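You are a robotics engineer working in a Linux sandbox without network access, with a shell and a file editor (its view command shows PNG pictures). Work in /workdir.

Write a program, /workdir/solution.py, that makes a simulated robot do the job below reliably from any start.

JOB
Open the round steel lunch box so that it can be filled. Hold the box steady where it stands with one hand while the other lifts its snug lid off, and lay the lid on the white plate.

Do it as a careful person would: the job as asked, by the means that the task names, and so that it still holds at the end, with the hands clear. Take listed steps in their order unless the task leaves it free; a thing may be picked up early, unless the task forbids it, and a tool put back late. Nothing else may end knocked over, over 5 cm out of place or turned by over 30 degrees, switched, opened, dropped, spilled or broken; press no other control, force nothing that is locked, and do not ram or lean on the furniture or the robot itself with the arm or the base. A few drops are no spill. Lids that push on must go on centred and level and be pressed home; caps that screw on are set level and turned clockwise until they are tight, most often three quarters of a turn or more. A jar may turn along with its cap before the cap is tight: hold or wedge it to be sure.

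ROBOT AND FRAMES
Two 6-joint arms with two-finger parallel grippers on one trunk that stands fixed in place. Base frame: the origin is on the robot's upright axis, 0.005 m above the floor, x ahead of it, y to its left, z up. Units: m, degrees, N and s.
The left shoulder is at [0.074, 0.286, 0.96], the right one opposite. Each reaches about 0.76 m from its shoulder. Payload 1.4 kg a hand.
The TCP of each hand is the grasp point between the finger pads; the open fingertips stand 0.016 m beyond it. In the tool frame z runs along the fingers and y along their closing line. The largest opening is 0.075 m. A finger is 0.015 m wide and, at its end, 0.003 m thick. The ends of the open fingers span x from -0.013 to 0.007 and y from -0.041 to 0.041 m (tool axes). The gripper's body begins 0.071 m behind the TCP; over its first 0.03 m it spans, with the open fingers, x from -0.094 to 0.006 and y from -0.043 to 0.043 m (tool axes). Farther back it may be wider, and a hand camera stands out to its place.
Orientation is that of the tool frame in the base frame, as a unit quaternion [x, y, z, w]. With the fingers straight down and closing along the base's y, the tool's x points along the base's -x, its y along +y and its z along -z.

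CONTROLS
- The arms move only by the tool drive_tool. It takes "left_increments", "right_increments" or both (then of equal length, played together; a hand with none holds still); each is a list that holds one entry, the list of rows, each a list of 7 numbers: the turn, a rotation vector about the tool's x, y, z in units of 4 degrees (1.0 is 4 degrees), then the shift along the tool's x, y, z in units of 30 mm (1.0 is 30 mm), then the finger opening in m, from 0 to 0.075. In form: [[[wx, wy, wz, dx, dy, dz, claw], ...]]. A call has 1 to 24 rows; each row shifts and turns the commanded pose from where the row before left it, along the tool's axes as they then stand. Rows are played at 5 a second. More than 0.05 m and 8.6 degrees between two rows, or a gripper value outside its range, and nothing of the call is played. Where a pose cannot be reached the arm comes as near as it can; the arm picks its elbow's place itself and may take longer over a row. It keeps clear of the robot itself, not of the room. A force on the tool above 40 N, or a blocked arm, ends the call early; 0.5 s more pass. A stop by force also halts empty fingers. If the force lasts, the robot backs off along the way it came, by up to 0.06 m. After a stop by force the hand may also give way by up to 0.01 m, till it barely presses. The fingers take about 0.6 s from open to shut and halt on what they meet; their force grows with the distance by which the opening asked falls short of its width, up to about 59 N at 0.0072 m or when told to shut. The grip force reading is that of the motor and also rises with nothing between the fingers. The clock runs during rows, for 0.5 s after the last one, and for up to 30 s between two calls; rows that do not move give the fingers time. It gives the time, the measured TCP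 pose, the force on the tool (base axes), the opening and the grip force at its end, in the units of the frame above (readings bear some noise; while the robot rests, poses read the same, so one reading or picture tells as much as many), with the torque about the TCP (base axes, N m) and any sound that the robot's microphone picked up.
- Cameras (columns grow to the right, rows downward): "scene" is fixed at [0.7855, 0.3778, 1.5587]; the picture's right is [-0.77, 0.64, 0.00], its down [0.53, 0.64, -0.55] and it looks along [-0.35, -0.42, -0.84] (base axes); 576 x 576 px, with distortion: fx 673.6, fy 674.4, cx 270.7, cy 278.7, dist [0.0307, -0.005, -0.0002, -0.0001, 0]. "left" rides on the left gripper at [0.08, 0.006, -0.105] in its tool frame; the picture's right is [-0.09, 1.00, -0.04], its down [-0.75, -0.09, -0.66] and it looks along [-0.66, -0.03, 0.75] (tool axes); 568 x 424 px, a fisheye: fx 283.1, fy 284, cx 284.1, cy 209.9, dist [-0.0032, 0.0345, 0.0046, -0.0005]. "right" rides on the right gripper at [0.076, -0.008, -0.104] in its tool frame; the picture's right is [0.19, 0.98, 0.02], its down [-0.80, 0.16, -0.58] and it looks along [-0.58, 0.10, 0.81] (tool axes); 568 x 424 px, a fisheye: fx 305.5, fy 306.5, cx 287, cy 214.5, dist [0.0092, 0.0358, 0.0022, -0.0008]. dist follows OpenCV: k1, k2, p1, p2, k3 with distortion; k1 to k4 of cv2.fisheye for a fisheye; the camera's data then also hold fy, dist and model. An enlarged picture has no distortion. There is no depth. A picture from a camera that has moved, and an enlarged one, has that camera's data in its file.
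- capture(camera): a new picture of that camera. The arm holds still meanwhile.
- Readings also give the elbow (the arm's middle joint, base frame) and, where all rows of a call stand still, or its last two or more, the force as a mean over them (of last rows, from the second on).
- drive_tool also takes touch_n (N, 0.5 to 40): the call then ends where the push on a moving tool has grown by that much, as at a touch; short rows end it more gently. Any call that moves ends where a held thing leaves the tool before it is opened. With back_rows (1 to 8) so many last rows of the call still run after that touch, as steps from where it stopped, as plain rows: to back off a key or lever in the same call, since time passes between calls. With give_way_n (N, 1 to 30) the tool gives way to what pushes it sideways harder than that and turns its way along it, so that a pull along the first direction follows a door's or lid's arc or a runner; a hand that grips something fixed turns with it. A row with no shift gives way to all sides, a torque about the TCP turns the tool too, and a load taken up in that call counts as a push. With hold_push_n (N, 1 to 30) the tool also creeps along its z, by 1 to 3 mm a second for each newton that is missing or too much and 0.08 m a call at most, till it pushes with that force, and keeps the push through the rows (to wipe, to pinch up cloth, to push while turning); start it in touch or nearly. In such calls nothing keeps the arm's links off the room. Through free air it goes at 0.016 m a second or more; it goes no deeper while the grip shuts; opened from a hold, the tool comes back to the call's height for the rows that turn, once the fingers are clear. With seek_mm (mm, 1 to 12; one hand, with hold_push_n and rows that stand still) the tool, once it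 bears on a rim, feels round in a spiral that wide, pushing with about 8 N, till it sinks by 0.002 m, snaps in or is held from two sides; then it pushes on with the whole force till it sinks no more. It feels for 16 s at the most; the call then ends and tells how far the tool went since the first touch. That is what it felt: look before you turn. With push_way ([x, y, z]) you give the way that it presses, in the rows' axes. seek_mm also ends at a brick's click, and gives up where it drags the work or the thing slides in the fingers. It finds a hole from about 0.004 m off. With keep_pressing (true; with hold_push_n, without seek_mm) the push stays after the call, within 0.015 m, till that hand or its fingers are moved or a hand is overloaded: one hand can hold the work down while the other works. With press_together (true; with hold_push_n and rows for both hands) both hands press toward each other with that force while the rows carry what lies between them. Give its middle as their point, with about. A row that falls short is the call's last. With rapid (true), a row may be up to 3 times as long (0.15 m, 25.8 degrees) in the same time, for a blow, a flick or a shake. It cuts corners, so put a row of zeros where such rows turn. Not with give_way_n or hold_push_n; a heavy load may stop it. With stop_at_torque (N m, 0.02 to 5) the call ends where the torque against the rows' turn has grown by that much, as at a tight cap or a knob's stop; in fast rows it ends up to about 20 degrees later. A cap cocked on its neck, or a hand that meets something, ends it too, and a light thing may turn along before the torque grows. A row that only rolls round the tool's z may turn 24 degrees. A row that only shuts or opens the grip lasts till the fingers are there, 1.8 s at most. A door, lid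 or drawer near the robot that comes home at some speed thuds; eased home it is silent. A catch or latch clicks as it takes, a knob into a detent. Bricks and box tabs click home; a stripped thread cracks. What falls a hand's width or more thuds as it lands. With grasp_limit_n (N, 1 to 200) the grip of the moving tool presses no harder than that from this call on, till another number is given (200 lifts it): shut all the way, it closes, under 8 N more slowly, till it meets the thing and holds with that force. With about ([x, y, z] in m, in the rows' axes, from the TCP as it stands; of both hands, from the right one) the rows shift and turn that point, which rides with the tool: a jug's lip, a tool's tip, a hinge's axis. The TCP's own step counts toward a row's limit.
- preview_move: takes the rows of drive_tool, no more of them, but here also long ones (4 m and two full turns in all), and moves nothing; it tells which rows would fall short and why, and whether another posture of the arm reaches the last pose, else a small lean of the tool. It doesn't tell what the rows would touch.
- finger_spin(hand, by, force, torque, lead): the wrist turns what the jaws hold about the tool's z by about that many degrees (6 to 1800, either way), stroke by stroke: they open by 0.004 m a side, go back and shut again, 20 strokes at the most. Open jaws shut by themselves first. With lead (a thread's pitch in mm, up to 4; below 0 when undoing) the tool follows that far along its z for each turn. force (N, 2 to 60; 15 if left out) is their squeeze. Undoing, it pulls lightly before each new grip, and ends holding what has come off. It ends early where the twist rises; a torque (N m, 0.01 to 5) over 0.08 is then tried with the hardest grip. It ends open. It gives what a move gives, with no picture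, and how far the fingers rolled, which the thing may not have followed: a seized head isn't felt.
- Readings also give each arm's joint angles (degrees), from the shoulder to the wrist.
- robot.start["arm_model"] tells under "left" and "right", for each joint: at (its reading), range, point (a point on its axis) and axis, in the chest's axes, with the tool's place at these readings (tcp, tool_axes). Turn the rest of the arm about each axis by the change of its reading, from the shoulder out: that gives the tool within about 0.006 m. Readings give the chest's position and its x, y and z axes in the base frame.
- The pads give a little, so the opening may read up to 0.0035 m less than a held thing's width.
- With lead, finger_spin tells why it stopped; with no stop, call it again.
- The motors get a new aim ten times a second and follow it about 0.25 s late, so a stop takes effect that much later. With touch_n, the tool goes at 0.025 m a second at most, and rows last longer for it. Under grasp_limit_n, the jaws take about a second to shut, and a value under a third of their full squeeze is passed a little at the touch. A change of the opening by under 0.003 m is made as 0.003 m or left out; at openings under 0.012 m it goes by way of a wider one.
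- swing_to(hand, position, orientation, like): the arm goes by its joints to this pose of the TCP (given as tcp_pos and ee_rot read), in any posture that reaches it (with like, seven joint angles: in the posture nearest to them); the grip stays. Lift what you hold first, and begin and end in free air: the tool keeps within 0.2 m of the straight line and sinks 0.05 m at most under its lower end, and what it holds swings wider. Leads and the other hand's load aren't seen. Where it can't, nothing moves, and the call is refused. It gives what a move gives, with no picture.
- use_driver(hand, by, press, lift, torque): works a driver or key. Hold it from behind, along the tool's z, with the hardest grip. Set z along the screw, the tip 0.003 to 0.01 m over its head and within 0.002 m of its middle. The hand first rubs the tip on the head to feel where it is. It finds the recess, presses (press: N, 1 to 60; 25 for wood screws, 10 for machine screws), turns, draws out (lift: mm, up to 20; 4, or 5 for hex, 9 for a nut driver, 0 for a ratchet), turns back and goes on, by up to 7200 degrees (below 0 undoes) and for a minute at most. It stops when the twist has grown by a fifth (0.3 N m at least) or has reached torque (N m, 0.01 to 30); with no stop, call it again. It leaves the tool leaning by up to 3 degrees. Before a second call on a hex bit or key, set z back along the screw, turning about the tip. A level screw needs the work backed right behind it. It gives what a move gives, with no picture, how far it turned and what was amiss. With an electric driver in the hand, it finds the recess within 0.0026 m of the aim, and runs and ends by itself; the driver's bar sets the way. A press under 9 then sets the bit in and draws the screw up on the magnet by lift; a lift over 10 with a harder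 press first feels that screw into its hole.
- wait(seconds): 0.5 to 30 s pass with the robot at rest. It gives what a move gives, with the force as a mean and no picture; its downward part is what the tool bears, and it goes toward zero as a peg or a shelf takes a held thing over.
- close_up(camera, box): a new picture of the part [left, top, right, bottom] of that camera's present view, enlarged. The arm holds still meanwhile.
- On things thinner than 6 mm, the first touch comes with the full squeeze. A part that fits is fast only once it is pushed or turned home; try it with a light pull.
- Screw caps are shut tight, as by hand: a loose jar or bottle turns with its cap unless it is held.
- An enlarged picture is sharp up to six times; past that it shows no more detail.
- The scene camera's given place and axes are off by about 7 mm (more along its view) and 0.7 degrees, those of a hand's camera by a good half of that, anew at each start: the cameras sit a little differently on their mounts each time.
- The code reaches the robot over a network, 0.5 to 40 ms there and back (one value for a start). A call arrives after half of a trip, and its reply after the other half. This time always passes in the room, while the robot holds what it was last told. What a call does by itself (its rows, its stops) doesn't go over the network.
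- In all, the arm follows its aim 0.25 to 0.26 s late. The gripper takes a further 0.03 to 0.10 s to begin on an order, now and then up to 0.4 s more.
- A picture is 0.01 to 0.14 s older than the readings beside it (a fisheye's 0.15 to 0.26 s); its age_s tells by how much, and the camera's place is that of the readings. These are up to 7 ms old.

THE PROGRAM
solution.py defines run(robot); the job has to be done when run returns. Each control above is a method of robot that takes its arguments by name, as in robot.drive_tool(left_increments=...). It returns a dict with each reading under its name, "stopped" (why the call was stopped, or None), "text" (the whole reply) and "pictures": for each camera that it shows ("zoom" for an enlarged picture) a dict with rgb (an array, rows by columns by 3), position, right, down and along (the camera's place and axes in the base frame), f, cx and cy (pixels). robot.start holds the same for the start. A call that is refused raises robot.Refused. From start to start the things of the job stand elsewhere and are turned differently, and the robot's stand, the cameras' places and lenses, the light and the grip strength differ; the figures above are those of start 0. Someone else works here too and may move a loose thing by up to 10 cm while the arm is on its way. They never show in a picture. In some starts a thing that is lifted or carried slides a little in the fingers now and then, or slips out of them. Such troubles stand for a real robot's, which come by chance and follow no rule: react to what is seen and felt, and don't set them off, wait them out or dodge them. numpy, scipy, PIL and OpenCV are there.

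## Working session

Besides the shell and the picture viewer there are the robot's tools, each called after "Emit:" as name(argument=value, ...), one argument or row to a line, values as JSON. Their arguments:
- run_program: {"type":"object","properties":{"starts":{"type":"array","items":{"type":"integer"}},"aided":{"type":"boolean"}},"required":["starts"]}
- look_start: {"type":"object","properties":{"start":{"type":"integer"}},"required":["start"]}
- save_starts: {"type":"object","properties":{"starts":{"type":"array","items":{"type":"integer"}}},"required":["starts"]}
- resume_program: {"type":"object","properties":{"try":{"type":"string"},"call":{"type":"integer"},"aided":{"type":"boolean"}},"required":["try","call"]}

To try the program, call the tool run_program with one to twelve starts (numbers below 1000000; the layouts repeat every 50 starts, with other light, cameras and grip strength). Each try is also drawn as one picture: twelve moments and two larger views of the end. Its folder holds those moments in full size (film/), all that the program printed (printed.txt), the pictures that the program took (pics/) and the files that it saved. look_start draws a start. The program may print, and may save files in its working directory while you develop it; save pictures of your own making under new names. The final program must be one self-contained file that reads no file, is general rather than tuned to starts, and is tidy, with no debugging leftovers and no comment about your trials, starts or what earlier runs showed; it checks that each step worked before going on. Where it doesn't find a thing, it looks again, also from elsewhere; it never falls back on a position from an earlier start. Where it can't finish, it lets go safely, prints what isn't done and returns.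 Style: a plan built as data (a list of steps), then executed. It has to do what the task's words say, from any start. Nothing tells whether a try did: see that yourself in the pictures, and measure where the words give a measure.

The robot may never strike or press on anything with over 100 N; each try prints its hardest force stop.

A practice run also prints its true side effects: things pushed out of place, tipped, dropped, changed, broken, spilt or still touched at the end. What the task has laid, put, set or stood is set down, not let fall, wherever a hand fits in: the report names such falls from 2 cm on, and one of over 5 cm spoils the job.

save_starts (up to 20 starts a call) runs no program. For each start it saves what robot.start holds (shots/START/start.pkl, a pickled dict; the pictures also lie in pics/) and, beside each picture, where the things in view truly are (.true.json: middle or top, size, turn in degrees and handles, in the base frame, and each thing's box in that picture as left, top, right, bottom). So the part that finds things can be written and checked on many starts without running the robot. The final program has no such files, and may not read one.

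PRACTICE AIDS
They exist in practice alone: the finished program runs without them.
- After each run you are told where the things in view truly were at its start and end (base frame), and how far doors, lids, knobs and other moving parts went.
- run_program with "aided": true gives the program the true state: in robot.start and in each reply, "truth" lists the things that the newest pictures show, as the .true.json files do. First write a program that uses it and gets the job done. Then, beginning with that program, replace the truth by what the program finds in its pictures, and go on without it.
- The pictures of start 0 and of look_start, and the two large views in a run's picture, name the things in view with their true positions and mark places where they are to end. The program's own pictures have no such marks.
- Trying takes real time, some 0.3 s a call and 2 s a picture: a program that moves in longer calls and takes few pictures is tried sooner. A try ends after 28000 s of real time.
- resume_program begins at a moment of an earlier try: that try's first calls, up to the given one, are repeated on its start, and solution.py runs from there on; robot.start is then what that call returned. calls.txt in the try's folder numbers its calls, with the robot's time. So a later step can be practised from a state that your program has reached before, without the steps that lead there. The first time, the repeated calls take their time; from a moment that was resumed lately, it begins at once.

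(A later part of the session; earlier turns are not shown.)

```bash
cd /workdir && wc -l src/*.py && cat src/a_head.py src/b_vision.py
```

```text
   87 src/a_head.py
  307 src/b_vision.py
  225 src/c_motion.py
  121 src/d_plan.py
  290 src/e_job.py
 1030 total
"""Open the round steel lunch box and lay its lid on the white plate.

Box and lid are both wider than the jaws. The right hand takes the box between
its open fingertips and the left hand pushes it into them from the other side.
The left jaws then spread: one tip stays on the wall, the other lifts the lid
by its overhang. The loose lid is drawn out a little, gripped by its faces,
lifted off and set down on the plate.
"""
from contextlib import suppress
from dataclasses import dataclass, field, replace
from functools import partial
from itertools import product

import cv2
import numpy as np
from scipy.interpolate import interp1d
from scipy.ndimage import gaussian_filter1d, grey_closing, maximum_filter1d
from scipy.spatial.transform import Rotation

UP = np.array([0.0, 0.0, 1.0])

# The things (m). The box's place is the middle of its rim.
BOX_RADIUS, BOX_HEIGHT = 0.0548, 0.100
LID_RADIUS, LID_EDGE = 0.0568, 0.011
PLATE_RADIUS, PLATE_HEIGHT, PLATE_DEPTH = 0.105, 0.019, 0.013
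BOTTLE_RADIUS, BOTTLE_HEIGHT = 0.028, 0.15
WORK_AREA = ((0.36, 0.86), (-0.36, 0.46))
USUAL_TABLE_HEIGHT = 0.745

# The hands (m, tool frame).
WIDE_OPEN = 0.075
TIP = np.array([0.004, 0.0, 0.016])         # corner of the fingertips on the camera's side
OTHER_TIP = np.array([-0.007, 0.0, 0.016])  # their other corner
FINGER_EDGES = (
    ((0.0055, 0.0186, -0.0372), (0.0055, 0.0068, -0.0082), (0.0055, 0.0059, -0.0012), (0.0055, 0.0025, 0.0178)),
    ((0.0115, 0.0, -0.0492), (0.006, -0.0003, 0.0058), (0.0055, 0.0, 0.0148)),
    ((-0.037, 0.0, -0.0272), (-0.019, 0.0, 0.0028), (-0.0065, 0.0004, 0.0188)),
)

STRETCHES = 12  # parts in which each curve of an outline is matched


class Setback(Exception):
    """A step did not work."""


def require(condition, otherwise):
    if not condition:
        raise Setback(otherwise)


def unit(v):
    return v / np.maximum(np.linalg.norm(v, axis=-1, keepdims=True), 1e-12)


def heading(degrees):
    """Level unit vector(s) at an angle from the base's x axis."""
    a = np.radians(degrees)
    return np.stack([np.cos(a), np.sin(a), np.zeros_like(a)], -1)


def bearing(v):
    return np.degrees(np.arctan2(v[..., 1], v[..., 0]))


def flat(v):
    return v * [1.0, 1.0, 0.0]


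def apart(a, b):
    """Distance as seen from above."""
    return np.linalg.norm(flat(a - b), axis=-1)


def turn(rotvec):
    return Rotation.from_rotvec(rotvec).as_matrix()


def rotvec_of(matrix):
    return Rotation.from_matrix(matrix).as_rotvec()


def distance(pose, other):
    """How far apart two poses are (m); a degree of turn counts as about a millimetre."""
    return max(np.linalg.norm(pose[0] - other[0]), 0.057 * np.linalg.norm(rotvec_of(pose[1] @ other[1].T)))


# ------------------------------------------------------------------ pictures

def project(pic, points):
    """Pixels of base-frame points."""
    d = points - pic["position"]
    x, y, z = d @ pic["right"], d @ pic["down"], d @ pic["along"]
    k = pic.get("dist")
    if pic.get("model") == "fisheye":
        r = np.hypot(x, y) + 1e-12
        t = np.arctan2(r, z)
        gain = t * np.polyval([*k[::-1], 1.0], np.minimum(t * t, 2.5)) / r
    else:
        gain = 1.0 / np.maximum(z, 1e-3)
        if k is not None:
            r2 = np.minimum((x * x + y * y) * gain ** 2, 1.0)
            gain = gain * (1 + k[0] * r2 + k[1] * r2 ** 2 + k[4] * r2 ** 3)
    return np.stack([pic["f"] * x * gain + pic["cx"],
                     pic.get("fy", pic["f"]) * y * gain + pic["cy"]], -1)


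def in_view(pic, pixels):
    rows, columns = pic["rgb"].shape[:2]
    return ((pixels >= 1) & (pixels <= [columns - 2, rows - 2])).all(-1)


def cells(image, pixels):
    """Row and column indices of the nearest pixels."""
    return (np.clip(np.rint(pixels[..., 1]), 0, image.shape[0] - 1).astype(int),
            np.clip(np.rint(pixels[..., 0]), 0, image.shape[1] - 1).astype(int))


def log_image(pic):
    return np.log(pic["rgb"].astype(np.float32) + 25.0)


def pixels_per_metre(pic, point):
    across = unit(np.cross(point - pic["position"], pic["down"])) * 0.001
    return np.linalg.norm(project(pic, point + across) - project(pic, point)) * 1000


def normals_of(curves):
    tangent = unit(np.gradient(curves, axis=-2))
    return np.stack([-tangent[..., 1], tangent[..., 0]], -1)


def arc(centre, radius, start, stop, count):
    angles = np.linspace(start, stop, count, axis=-1)
    return centre[..., None, :] + radius * heading(angles)


def facing(eye, centre, radius):
    """Bearing of the eye from an upright cylinder, and half the angle of the side that it sees."""
    return bearing(eye - centre), np.degrees(np.arccos(np.minimum(radius / apart(eye, centre), 0.95)))


def near_arc(eye, centre, radius, count):
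    view, half = facing(eye, centre, radius)
    return arc(centre, radius, view - half + 9, view + half - 9, count)


def flanks(eye, centre, radius, low, high, count):
    view, half = facing(eye, centre, radius)
    heights = np.linspace(low, high, count)[:, None] * UP
    return [(centre + radius * heading(view + side * half))[..., None, :] + heights for side in (1, -1)]


def lid_outline(eye, centre, count):
    """Curves of the lid as seen from eye, each as (points, weight, kind): top, lower edge and sides."""
    view, half = facing(eye, centre, LID_RADIUS)
    from_above = (eye - centre) @ UP > LID_EDGE
    middle, reach = np.where(from_above, view + 180, view), np.where(from_above, 168 - half, half - 10)
    return [(arc(centre + UP * LID_EDGE, LID_RADIUS - 0.0014, middle - reach, middle + reach, count), 1.2, "step"),
            (near_arc(eye, centre + UP * 0.001, LID_RADIUS, count), 0.7, "step"),
            *[(side, 0.25, "step") for side in flanks(eye, centre, LID_RADIUS, 0.0015, 0.008, count)]]


def body_outline(eye, centre, count):
    """Curves of the box without its lid: the dark rim, the foot and the sides."""
    return [(near_arc(eye, centre + UP * 0.0004, BOX_RADIUS + 0.0006, count), 1.2, "seam"),
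            (near_arc(eye, centre - UP * (BOX_HEIGHT - 0.001), BOX_RADIUS - 0.001, count), 0.5, "step"),
            *[(side, 0.7, "step") for side in flanks(eye, centre, BOX_RADIUS, 0.005 - BOX_HEIGHT, -0.006, count)]]


def box_outline(eye, centre, count):
    return lid_outline(eye, centre, count)[:1] + body_outline(eye, centre, count)


def loose_outline(eye, centre, count, dx, dy, lift, way):
    """Curves of the box with its lid shifted, and lifted at the edge that a hand heading that way meets."""
    axes = turn(heading(way + 90.0) * lift / (2 * LID_RADIUS))
    middle = centre + [dx, dy, lift / 2]
    lid = lid_outline((eye - middle) @ axes, np.zeros(3), count)
    return [(points @ axes.T + middle, *rest) for points, *rest in lid] + body_outline(eye, centre, count)


def plate_outline(eye, centre, count):
    return [(arc(centre, PLATE_RADIUS, a, a + 120.0, count), 1.0, "step") for a in (0.0, 120.0, 240.0)]


def finger_outline(eye, centre, count):
    """Curves of a hand's own open fingers in the tool frame, with centre at their tips."""
    curves = []
    for edge in map(np.array, FINGER_EDGES):
        z = np.linspace(edge[0, 2], edge[-1, 2], count)
        points = np.stack([np.interp(z, edge[:, 2], values) for values in edge.T], -1) + [0.0, WIDE_OPEN / 2, 0.0]
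        curves += [(centre + points * [1, side, 1] - TIP, 1.0, "step") for side in (1, -1)]
    return curves


def edge_maps(pic, directions=12):
    """Strength of long edges at each pixel, for each direction of their normal."""
    grey = log_image(pic).mean(-1)
    y, x = np.mgrid[-9:10, -9:10]
    maps = []
    for a in np.arange(directions) * np.pi / directions:
        across, along = x * np.cos(a) + y * np.sin(a), y * np.cos(a) - x * np.sin(a)
        kernel = across * np.exp(-across ** 2 / 2.0 - along ** 2 / 32.0)
        response = np.abs(cv2.filter2D(grey, -1, 2 * kernel / np.abs(kernel).sum()))
        maps.append(cv2.dilate(response, np.ones((3, 3))))
    maps = np.array(maps)
    return np.clip((maps - np.roll(maps, directions // 2, 0)) / (maps + 0.12), 0, 1)


def outline_scores(pic, outline, places):
    """How well an outline lies on the picture's edges at each of many places."""
    maps = edge_maps(pic)
    total = weights = 0.0
    for points, weight, _ in outline(pic["position"], places, 18):
        pixels = project(pic, points)
        which = np.rint(bearing(normals_of(pixels)) / 180 * len(maps)).astype(int) % len(maps)
        strength = maps[(which, *cells(maps[0], pixels))]
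        total = total + weight * np.where(in_view(pic, pixels), strength, 0.1).mean(-1)
        weights += weight
    return total / weights


def grid(x_range, y_range, z, step):
    x, y = np.meshgrid(np.arange(*x_range, step), np.arange(*y_range, step))
    return np.stack([x.ravel(), y.ravel(), np.full(x.size, z)], -1)


def disc(places, radius):
    """Points spread evenly over a level disc at each place."""
    i = np.arange(24)
    return places[..., None, :] + radius * np.sqrt((i + 0.5) / 24)[:, None] * heading(i * 137.5)


def roughness(pic):
    """Fine grain at each pixel: high on the stone top, low on steel and china."""
    grey = log_image(pic).mean(-1)
    return cv2.blur(np.abs(cv2.GaussianBlur(grey, (0, 0), 1.0) - cv2.GaussianBlur(grey, (0, 0), 2.0)), (5, 5))


def whiteness(pic):
    least = cv2.GaussianBlur(pic["rgb"].min(-1).astype(np.float32), (0, 0), 1.5)
    return np.clip(least / np.percentile(least, 98.5), 0, 1)


def spot_plate(pic, places):
    """The best of the given places for the plate, and its score."""
    white = whiteness(pic)
    pixels = project(pic, disc(places, PLATE_RADIUS * 0.95))
    filled = (white[cells(white, pixels)] * in_view(pic, pixels)).mean(-1)
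    scores = outline_scores(pic, plate_outline, places) * filled ** 2
    return places[scores.argmax()], scores.max()


def spot_lid(pic, outline, places):
    """The best of the given places for the lid, on its box or alone, and its score."""
    rough = roughness(pic)
    top = places + UP * LID_EDGE
    inside = np.median(rough[cells(rough, project(pic, disc(top, 0.045)))], -1)
    around = np.percentile(rough[cells(rough, project(pic, arc(top, 0.085, 0.0, 345.0, 24)))], 60, axis=-1)
    scores = outline_scores(pic, outline, places) / (1 + (inside / 0.02) ** 2)
    if outline is box_outline:
        grey = cv2.blur(log_image(pic).mean(-1), (5, 5))
        lid = grey[cells(grey, project(pic, disc(top, 0.05)))].mean(-1)
        wall = np.percentile(grey[cells(grey, project(pic, disc(places - UP * 0.08, 0.05)))], 20, axis=-1)
        scores *= np.clip(0.5 + around / 0.02, 0, 1) * np.clip(0.5 + lid - wall, 0.5, 1)
    return places[scores.argmax()], scores.max()


def sample(image, pixels):
    """The image's values on a grid of pixel positions."""
    pixels = pixels.astype(np.float32)
    return cv2.remap(image, pixels[..., 0], pixels[..., 1], cv2.INTER_LINEAR, borderMode=cv2.BORDER_REPLICATE)


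def edge_profiles(image, pixels, normals, kind, span):
    """Evidence for an edge (or a thin dark line) at each offset across a curve, by stretches of it."""
    strip = sample(image, pixels[:, None] + normals[:, None] * np.arange(-span, span + 1)[:, None])
    strip = strip.reshape(STRETCHES, -1, *strip.shape[1:]).mean(1)
    slope = np.sqrt((gaussian_filter1d(strip, 1.0, axis=1, order=1) ** 2).mean(-1))
    peak = maximum_filter1d(slope, 7, axis=1)
    edges = (slope / (peak + 1e-6)) ** 3 * peak / (peak + 0.02)
    if kind == "step":
        return edges
    grey = strip.mean(-1)
    dip = grey_closing(grey, (1, 9)) - grey
    return np.maximum(dip ** 2 / (dip ** 2 + 0.2 ** 2), 0.4 * edges)


@dataclass
class Sighting:
    """A thing as one camera has it; each hand goes by what its own camera sees."""
    centre: np.ndarray
    tilt: np.ndarray = field(default_factory=lambda: np.zeros(3))  # a level rotation vector
    shape: np.ndarray = field(default_factory=lambda: np.zeros(0))  # further numbers that its outline takes
    score: float = 0.0  # how well the outline matched, from 0 to 1

    def pose_with(self, offset, axes, point=TIP):
        """Tool pose that has a point of the tool at an offset from the centre."""
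        lean = turn(self.tilt)
        return self.centre + lean @ (offset - axes @ point), lean @ axes

    def offset_of(self, point):
        return (point - self.centre) @ turn(self.tilt)


def fit_outline(pic, outline, guess, shift, lean=0.0, leeway=()):
    """Fit an outline to the picture, within about shift (m), lean (degrees) and leeway (shape) of a guess."""
    image = log_image(pic)
    random = np.random.default_rng(0)
    first = np.array([*guess.centre, *guess.tilt[:2], *guess.shape])
    limits = np.array([*np.broadcast_to(shift, 3), *np.radians([lean, lean]), *leeway]) + 1e-9
    reach = (max(*limits[:3], *leeway) * 1.6 + limits[3] * 0.1) * pixels_per_metre(pic, guess.centre)

    def curves(pose):
        axes = turn([*pose[3:5], 0.0])
        parts = outline((pic["position"] - pose[:3]) @ axes, np.zeros(3), STRETCHES * 12, *pose[5:])
        return project(pic, np.array([part[0] for part in parts]) @ axes.T + pose[:3]), parts

    pose = first
    for share in (1.0, 0.4, 0.12):
        pixels, parts = curves(pose)
        normals = normals_of(pixels)
        span = int(reach * share) + 8
        evidence = np.concatenate([edge_profiles(image, p, n, part[2], span)
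                                   for p, n, part in zip(pixels, normals, parts)])
        evidence[~in_view(pic, pixels).reshape(len(evidence), -1).all(1)] = 0.15
        weights = np.repeat([part[1] for part in parts], STRETCHES)
        slopes = np.array([((curves(pose + 1e-6 * e)[0] - pixels) * normals).sum(-1)
                           .reshape(len(evidence), -1).mean(1) / 1e-6 for e in np.eye(len(pose))])

        def rate(steps, blur):
            table = gaussian_filter1d(maximum_filter1d(evidence, 2 * int(blur) + 1, axis=1), max(blur, 0.6), axis=1)
            at = np.clip(steps @ slopes + span, 0, 2 * span - 1e-6)
            low, rows = at.astype(int), np.arange(len(table))
            found = table[rows, low] * (1 + low - at) + table[rows, low + 1] * (at - low)
            return found @ weights / weights.sum() - 0.01 * (((pose + steps - first) / limits) ** 2).sum(1)

        steps = random.normal(size=(20000, len(pose))) * limits * share * 0.6
        blur = span / 12
        while True:
            scores = rate(steps, blur)
            best = steps[np.argsort(-scores)[:150]]
            if blur < 0.25:
                break
            stiffness = slopes @ slopes.T / len(evidence) / (0.5 * blur) ** 2 + np.diag((limits * share * 0.3) ** -2.0)
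            spread = np.linalg.cholesky(np.linalg.inv(stiffness))
            steps = np.vstack([best, np.repeat(best, 30, 0) + random.normal(size=(4500, len(pose))) @ spread.T])
            blur *= 0.7
        pose = pose + best[0]
    return Sighting(pose[:3], np.array([*pose[3:5], 0.0]), pose[5:], scores.max())


def best_of(sightings):
    return max(sightings, key=lambda sighting: sighting.score)


def fit_shut_box(pic, guess, shift, lean):
    """Fit the shut box. Its level edges look alike, so after a first fit other heights are tried too."""
    rough = fit_outline(pic, box_outline, Sighting(guess.centre, guess.tilt), shift, lean)
    more = np.ceil(shift / LID_EDGE)
    return best_of(fit_outline(pic, box_outline, Sighting(rough.centre + turn(rough.tilt) @ UP * dz, rough.tilt), 0.006, 3.0)
                   for dz in np.arange(-more, more + 1) * LID_EDGE)


def fit_loose_lid(pic, guess, way, lifts):
    """Fit the box and the lid on it; the shape is the lid's shift in x and y and the lift of its edge."""
    shifted = guess.shape[:2] if len(guess.shape) else np.zeros(2)
    return best_of(fit_outline(pic, partial(loose_outline, way=way), Sighting(guess.centre, guess.tilt, np.r_[shifted, lift]),
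                               (0.008, 0.008, 0.005), 3.0, (0.007, 0.007, 0.003)) for lift in lifts)


def find_bottle(pics, table):
    """Foot of the red bottle from all given pictures; far away if they show none."""
    places = grid((0.36, 1.05), WORK_AREA[1], table, 0.005)
    heights = np.linspace(0.015, BOTTLE_HEIGHT - 0.01, 8)[:, None] * UP
    total = np.zeros(len(places))
    for pic in pics:
        r, g, b = np.moveaxis(pic["rgb"].astype(float), -1, 0)
        red = cv2.GaussianBlur(((r > 1.9 * g + 10) & (r > 1.4 * b)).astype(np.float32), (0, 0), 1.5)
        away = unit(flat(places - pic["position"]))[:, None] * BOTTLE_RADIUS
        across = np.cross(away, UP)
        foot = places[:, None]

        def share(*points):
            pixels = project(pic, np.concatenate(points, 1))
            return (red[cells(red, pixels)] * in_view(pic, pixels)).mean(1)

        total += (share(*[foot + heights + s * across for s in (-0.75, 0, 0.75)], foot - 0.7 * away)
                  - share(*[foot + heights + s * across for s in (-1.3, 1.3)])
                  - 0.5 * share(foot - 1.4 * away, foot + away + UP * (BOTTLE_HEIGHT + 0.015)))
    return places[total.argmax()] if total.max() > 0.55 else np.array([2.0, 0.0, table])
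```

```bash
cd /workdir && cat src/c_motion.py src/d_plan.py
```

```text
# ---------------------------------------------------------------------- arms

JOINTS = [0, 1, 3, 4, 5, 6]
STICKY = [1, 2]
CLAW_STEP = 0.0031
STIFFNESS = np.radians([80.0, 80.0, 80.0, 14.0, 14.0, 14.0])  # N m a degree
FRICTION_LAG = np.array([0.25, 0.9, 0.45, 0.35, 0.35, 0.3])      # degrees, first guess


class Arm:
    """Model and state of one arm. A pose is (position, axes)."""

    def __init__(self, start, name):
        model = start["arm_model"][name]
        chest, origin = np.array(start["chest axes"]).T, np.array(start["chest position"])
        self.name = name
        self.zero = np.array(model["at"])[JOINTS]
        self.low, self.high = np.array(model["range"])[JOINTS].T
        self.points = np.array(model["point"])[JOINTS] @ chest.T + origin
        self.axes = unit(np.array(model["axis"])[JOINTS] @ chest.T)
        self.tool = chest @ model["tcp"] + origin, turn(rotvec_of(chest @ np.array(model["tool_axes"]).T))
        self.read(start)
        self.aim = self.parked = self.joints
        self.claw = min(self.width, WIDE_OPEN)
        self.lag = np.array([-FRICTION_LAG, FRICTION_LAG])
        self.first_view = start["pictures"][name], self.pose
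        self.camera_error = np.zeros(3)

    def read(self, reply):
        self.pose = (np.array(reply[f"{self.name}_tcp_pos"]),
                     Rotation.from_quat(reply[f"{self.name}_ee_rot"]).as_matrix())
        self.width = reply[f"{self.name}_grip_width"]
        self.force = np.array(reply[f"{self.name}_contact_force"])
        self.joints = self.solve(self.pose, np.array(reply[f"{self.name}_joint angles"])[JOINTS], -2.0)[0]

    def place_of(self, point):
        return self.pose[0] + self.pose[1] @ point

    def view(self):
        """The data of the hand's camera where it is now."""
        pic, (position, axes) = self.first_view
        turned = self.pose[1] @ axes.T
        return {**pic, **{key: turned @ pic[key] for key in ("right", "down", "along")},
                "position": self.pose[0] + turned @ (pic["position"] - position)}

    def chain(self, joints):
        """Tool pose, and a point and the direction of each joint's axis."""
        turned, moved, points, axes = np.eye(3), np.zeros(3), [], []
        for step, point, axis in zip(turn(self.axes * np.radians(joints - self.zero)[:, None]), self.points, self.axes):
            points.append(turned @ point + moved)
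            axes.append(turned @ axis)
            turned, moved = turned @ step, turned @ (point - step @ point) + moved
        return (turned @ self.tool[0] + moved, turned @ self.tool[1]), np.array(points), np.array(axes)

    def solve(self, pose, joints, margin=0.5, fine=False):
        """Joints nearest to the pose, beginning with the given ones, and the miss in m.

        A fine move leaves the stickiest joints alone, and cares for the place more than for the turn.
        """
        weight = 0.04 if fine else 0.2
        for _ in range(40):
            (position, axes), points, directions = self.chain(joints)
            miss = np.r_[pose[0] - position, weight * rotvec_of(pose[1] @ axes.T)]
            jacobian = np.vstack([np.cross(directions, position - points).T, weight * directions.T])
            pull = jacobian.T @ miss
            jacobian[:, (joints <= self.low + margin) & (pull < 0) | (joints >= self.high - margin) & (pull > 0)] = 0
            jacobian[:, STICKY] *= not fine
            damping = 1e-5 + 0.02 * np.linalg.norm(miss)
            step = np.degrees(np.linalg.solve(jacobian.T @ jacobian + damping * np.eye(6), jacobian.T @ miss))
            largest = np.abs(step).max()
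            if largest < 0.005:
                break
            joints = np.clip(joints + step * min(1.0, 20.0 / largest), self.low + margin, self.high - margin)
        return joints, np.linalg.norm(miss)

    def swung(self, pose, length):
        """The pose after the first joint alone has carried the hand so far toward the other arm."""
        step = turn(self.axes[0] * length / apart(pose[0], self.points[0]))
        return self.points[0] + step @ (pose[0] - self.points[0]), step @ pose[1]

    def line_to(self, pose, speed):
        """Joints along a straight way from the present pose, a row's length apart."""
        shift, rotvec = pose[0] - self.pose[0], rotvec_of(pose[1] @ self.pose[1].T)
        length = max(np.linalg.norm(shift), 0.15 * np.linalg.norm(rotvec))
        trimmed = self.solve(pose, self.joints, fine=True)[0]
        if length < 0.015 and distance(self.chain(trimmed)[0], pose) < 0.003:
            return self.sweep_to(trimmed)
        path = [self.joints]
        for s in eased(length / speed):
            path.append(self.solve((self.pose[0] + s * shift, turn(s * rotvec) @ self.pose[1]), path[-1])[0])

    def sweep_to(self, joints):
        """Joints turning evenly from the present ones to the given ones."""
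        shares = np.r_[0.0, eased(np.abs(joints - self.joints).max() / 25.0)]
        return self.joints + shares[:, None] * (joints - self.joints)

    def lead(self, path):
        """Aims for a path, each as far ahead as the joint's friction holds it back."""
        way = np.clip((path[-1] - path[0]) / 0.12, -1, 1)
        steps = np.diff(path, axis=0)
        way = np.where(np.abs(steps) > 0.05, np.sign(steps), way)
        if len(way) > 2:
            way[-1] = way[-2]
        return path[1:] + self.lag.mean(0) + way * (self.lag[1] - self.lag[0]) / 2

    def learn_lag(self, path):
        """After a move through free air, note how far each joint stayed behind."""
        way = np.sign(self.aim - path[-1] - self.lag.mean(0))
        behind = np.clip(way * (self.aim - self.joints), 0.0, 2.2 * FRICTION_LAG)
        for j in np.flatnonzero(np.abs(path[-1] - path[0]) > 0.12):
            side = int(way[j] > 0)
            self.lag[side, j] += 0.4 * (way[j] * behind[j] - self.lag[side, j])

    def lean_to(self, pose, force, point, count):
        """Aims that end so far past a pose that the soft joints push with a force at a point."""
        joints = self.solve(pose, self.joints)[0]
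        _, points, axes = self.chain(joints)
        strain = np.cross(axes, point - points) @ force / STIFFNESS
        return np.linspace(self.aim, joints + self.lag.mean(0) + strain, count + 1)[1:]

    def rows(self, aims, claw):
        """Rows for drive_tool from aim to aim; the fingers go to claw in steps that they can make."""
        positions, axes = map(np.array, zip(*(self.chain(aim)[0] for aim in aims)))
        turns = rotvec_of(axes[:-1].transpose(0, 2, 1) @ axes[1:])
        shifts = np.einsum("ni,nij->nj", np.diff(positions, axis=0), axes[:-1])
        steps = np.clip(abs(claw - self.claw) // CLAW_STEP, 1, len(turns))
        shares = np.ceil(np.arange(1, len(aims)) * steps / len(turns)) / steps
        claws = np.clip(self.claw + shares * (claw - self.claw), 0.0, WIDE_OPEN)
        return np.column_stack([np.degrees(turns) / 4, shifts / 0.03, claws])


def eased(seconds):
    """Shares of a way, one for each row, with a soft start and end."""
    count = max(3, int(np.ceil(5 * seconds)))
    return 0.5 - 0.5 * np.cos(np.pi * np.arange(1, count + 1) / count)


def calls_for(aims, claws, count):
    """Cut joint aims into calls of drive_tool: for each, its rows and last aim by arm."""
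    count = max([count, *map(len, aims.values())])
    paths = {arm: [arm.aim, *aims.get(arm, [])] for arm in {**aims, **claws}}
    times = np.arange(count + 1.0)
    curves = {arm: interp1d(times, path + path[-1:] * (count + 1 - len(path)), axis=0) for arm, path in paths.items()}
    while True:
        rows = {arm: arm.rows(curve(times), claws.get(arm, arm.claw)) for arm, curve in curves.items()}
        sizes = np.linalg.norm([own[:, :6].reshape(-1, 2, 3) for own in rows.values()], axis=-1)
        too_long = (sizes > [2.0, 1.5]).any((0, 2))
        if not too_long.any():
            break
        times = np.sort(np.r_[times, (times[:-1] + times[1:])[too_long] / 2])
    return [{arm: (rows[arm][first:first + 24], curves[arm](times[:first + 25][-1])) for arm in paths}
            for first in range(0, len(times) - 1, 24)]


def increments(call):
    return {f"{arm.name}_increments": [rows.tolist()] for arm, (rows, _) in call.items()}


class Rig:
    """The robot's two arms and its cameras."""

    def __init__(self, robot):
        self.robot = robot
        self.left, self.right = Arm(robot.start, "left"), Arm(robot.start, "right")

    def in_reach(self, call):
        return "fall short" not in self.robot.preview_move(**increments(call))["text"]

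    def play(self, aims, claws=None, count=1):
        """Play joint aims and finger openings, by arm, over at least count rows."""
        for call in calls_for(aims, claws or {}, count):
            require(self.in_reach(call), "a move is out of reach")
            reply = self.robot.drive_tool(**increments(call))
            self.left.read(reply)
            self.right.read(reply)
            for arm, (rows, aim) in call.items():
                arm.aim, arm.claw = arm.joints if reply["stopped"] else aim, rows[-1, 6]
            require(not reply["stopped"], reply["stopped"])

    def glide(self, poses, claws=None, speed=0.06, free=True):
        """Move straight to the poses; free says that nothing is touched on the way."""
        paths = {arm: arm.line_to(pose, speed) for arm, pose in poses.items()}
        self.play({arm: arm.lead(path) for arm, path in paths.items()}, claws)
        for arm in poses if free else ():
            arm.learn_lag(paths[arm])

    def sweep(self, joints):
        """Turn the joints evenly to the given ones, and open the fingers."""
        self.play({arm: arm.lead(arm.sweep_to(own)) for arm, own in joints.items()}, dict.fromkeys(joints, WIDE_OPEN))

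    def reach(self, poses, claws=None, speed=0.06, within=0.002):
        """Glide through free air and make up what is missing."""
        for _ in range(3):
            self.glide(poses, claws, speed)
            poses = {arm: pose for arm, pose in poses.items() if np.linalg.norm(arm.pose[0] - pose[0]) > within}
            if not poses:
                break

    def overview(self):
        return self.robot.capture(camera="scene")["pictures"]["scene"]

    def close_up(self, arm, centre, radius):
        """An enlarged picture of a ball about centre, from the arm's camera or else the scene's."""
        view = arm.view() if arm else self.robot.start["pictures"]["scene"]
        size = np.array(view["rgb"].shape[1::-1])
        half = min(radius * pixels_per_metre(view, centre), size.min() / 2 - 1)
        middle = np.clip(project(view, centre), half, size - half)
        box = [int(v) for v in (*(middle - half), *(middle + half))]
        pic = self.robot.close_up(camera=arm.name if arm else "scene", box=box)["pictures"]["zoom"]
        if arm:
            pic["position"] = pic["position"] - arm.pose[1] @ arm.camera_error
        return pic

    def calibrate(self, arm):
        """Find from the open fingers in its picture how far a hand's camera is off its given place."""
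        pic = self.close_up(arm, arm.pose[0], 0.075)
        position, axes = arm.pose
        local = {**pic, **{key: pic[key] @ axes for key in ("right", "down", "along")},
                 "position": (pic["position"] - position) @ axes}
        tips = fit_outline(local, finger_outline, Sighting(TIP), 0.01, 0.6)
        arm.camera_error = arm.camera_error + tips.centre - TIP
        return tips.score


# ------------------------------------------------------------ where hands go

HOLD_PITCH, HOLD_DEPTH = 20.0, 0.012    # holding hand: degrees down, m under the rim
PRY_PITCH, PRY_DEPTH = -3.0, 0.010      # lid hand while it pries
GRIP_PITCH, GRIP_DEPTH = 11.0, 0.027    # the same while it takes the lid, m in from the wall
LAY_PITCH, LEAVE_PITCH = 22.0, 42.0     # while it sets the lid down and slips out from under it
STAND_OFF = 0.035
HOVER = 0.09
CARRY_HEIGHT = 0.115


def level_axes(way, pitch):
    """Tool along a heading and pitched down, with a level closing line."""
    y = heading(way + 90.0)
    z = turn(y * np.radians(pitch)) @ heading(way)
    return np.column_stack([np.cross(y, z), y, z])


def upright_axes(way, pitch):
    """The same with one finger above the other, and the camera to the right."""
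    return level_axes(way, pitch) @ turn([0.0, 0.0, -np.pi / 2])


def lower_tip(opening):
    """The inner end of the lower finger of an upright hand, in the tool frame."""
    return TIP + [0.0, opening / 2, 0.0]


@dataclass
class Stance:
    """Headings (degrees) of the push across the box and of the two hands."""
    push: float
    lid_way: float
    lid_lean: float
    hold_way: float

    def holder(self, box, gap=0.0, rise=0.0):
        back = np.sqrt(BOX_RADIUS ** 2 - WIDE_OPEN ** 2 / 4) + gap
        return box.pose_with(UP * (rise - HOLD_DEPTH) - heading(self.hold_way) * back,
                             level_axes(self.hold_way, HOLD_PITCH), OTHER_TIP)

    def lifter(self, box, gap=0.0, height=-PRY_DEPTH, pitch=PRY_PITCH, opening=0.0):
        axes = (turn(heading(self.push + 90.0) * np.radians(pitch))
                @ turn(heading(self.push) * np.radians(-self.lid_lean)) @ upright_axes(self.lid_way, 0.0))
        square = min(gap, 0.012)
        offset = UP * height - heading(self.push) * (BOX_RADIUS + square) - heading(self.lid_way) * (gap - square)
        return box.pose_with(offset, axes, lower_tip(opening))


def clearance(pose, opening, bottle):
    """Gap between a hand's outline and the bottle, seen from above."""
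    outline = [(x, side * (opening / 2 + thick), z) for side in (1, -1)
               for z, thick, back in ((0.016, 0.003, 0.0), (-0.015, 0.012, -0.025), (-0.045, 0.02, -0.055),
                                      (-0.07, 0.03, -0.095), (-0.1, 0.02, -0.09))
               for x in (0.007, back / 2, back)]
    outline += [(x, y, z) for z in (-0.13, -0.17, -0.21) for x in (-0.085, 0.0) for y in (-0.04, 0.04)]
    return apart(np.array(outline) @ pose[1].T + pose[0], bottle).min() - BOTTLE_RADIUS


def posture(arm, pose, seed=None):
    """Joints for a pose and a cost that grows as they near their limits."""
    seed = np.array([15.0, 60.0, 80.0, -30.0, 50.0, 90.0 if arm.name == "left" else -30.0]) if seed is None else seed
    joints, miss = arm.solve(pose, seed)
    room = np.minimum(joints - arm.low, arm.high - joints)
    return joints, 1000 * miss + np.maximum(1 - room / [10, 8, 55, 8, 22, 8], 0) ** 2 @ [3, 3, 10, 3, 3, 3]


def choose_stance(lifter, holder, centre, bottle):
    """The most nearly opposed pair of hand poses that is in reach and clear of the bottle."""
    box = Sighting(centre)

    def cost_of(arm, pose, opening):
        return posture(arm, pose)[1] + 6 * max(1 - clearance(pose, opening, bottle) / 0.045, 0) ** 2

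    hold_costs = {way: cost_of(holder, Stance(0, 0, 0, way).holder(box), WIDE_OPEN)
                  for way in np.arange(45.0, 111.0, 5.0)}
    best, least = None, np.inf
    for askew, lean, push in product((20.0, 10.0, 30.0, 40.0), (0.0, 8.0, 16.0), np.arange(-120.0, -49.0, 5.0)):
        hold_cost, hold_way = min((cost + ((push + 180 - way) / 20) ** 2, way) for way, cost in hold_costs.items())
        cost = hold_cost + ((askew - 18) / 20) ** 2 + (lean / 16) ** 2 + ((push + 88) / 60) ** 2
        if cost < least:
            stance = Stance(push, push + askew, lean, hold_way)
            cost += cost_of(lifter, stance.lifter(box), 0.0) + 0.1 * posture(lifter, stance.lifter(box, STAND_OFF))[1]
            if cost < least:
                best, least = stance, cost
    return best, least


def lay_pose(plate, way, lid, height):
    """Pose that has the held lid sloping down to its far edge, so high above the plate's floor."""
    far_edge = lid + [0.0, 0.0, LID_RADIUS]
    offset = heading(way) * (LID_RADIUS - 0.005) + UP * (height - PLATE_DEPTH)
    return plate.pose_with(offset, upright_axes(way, LAY_PITCH), far_edge)


def choose_lay_way(arm, plate, lid, bottle):
    """The heading from which the lid is best laid on the plate."""
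    def cost(way):
        poses = [lay_pose(plate, way, lid, height) for height in (0.0, CARRY_HEIGHT)]
        return (sum(posture(arm, pose, arm.joints)[1] for pose in poses) + ((way + 35) / 40) ** 2
                + 6 * max(1 - clearance(poses[0], LID_EDGE, bottle) / 0.045, 0) ** 2)

    return min(np.arange(-75.0, 16.0, 10.0), key=cost)


def choose_detour(start, end, lid, bottle):
    """A pose between two others by way of which hand and lid keep clear of the bottle."""
    def between(a, b, share):
        return a[0] + share * (b[0] - a[0]), turn(share * rotvec_of(b[1] @ a[1].T)) @ a[1]

    def room(pose):
        return min(clearance(pose, LID_EDGE, bottle), apart(pose[0] + pose[1] @ lid, bottle) - LID_RADIUS - BOTTLE_RADIUS)

    def least_room(via):
        return min(0.04, *(room(between(via, pose, share)) for pose in (start, end) for share in (0.0, 0.3, 0.6)))

    position, axes = between(start, end, 0.4)
    position[2] = start[0][2]
    return max(((position - [back, 0.0, 0.0], axes) for back in (0.0, 0.015, 0.03, 0.045)), key=least_room)
```

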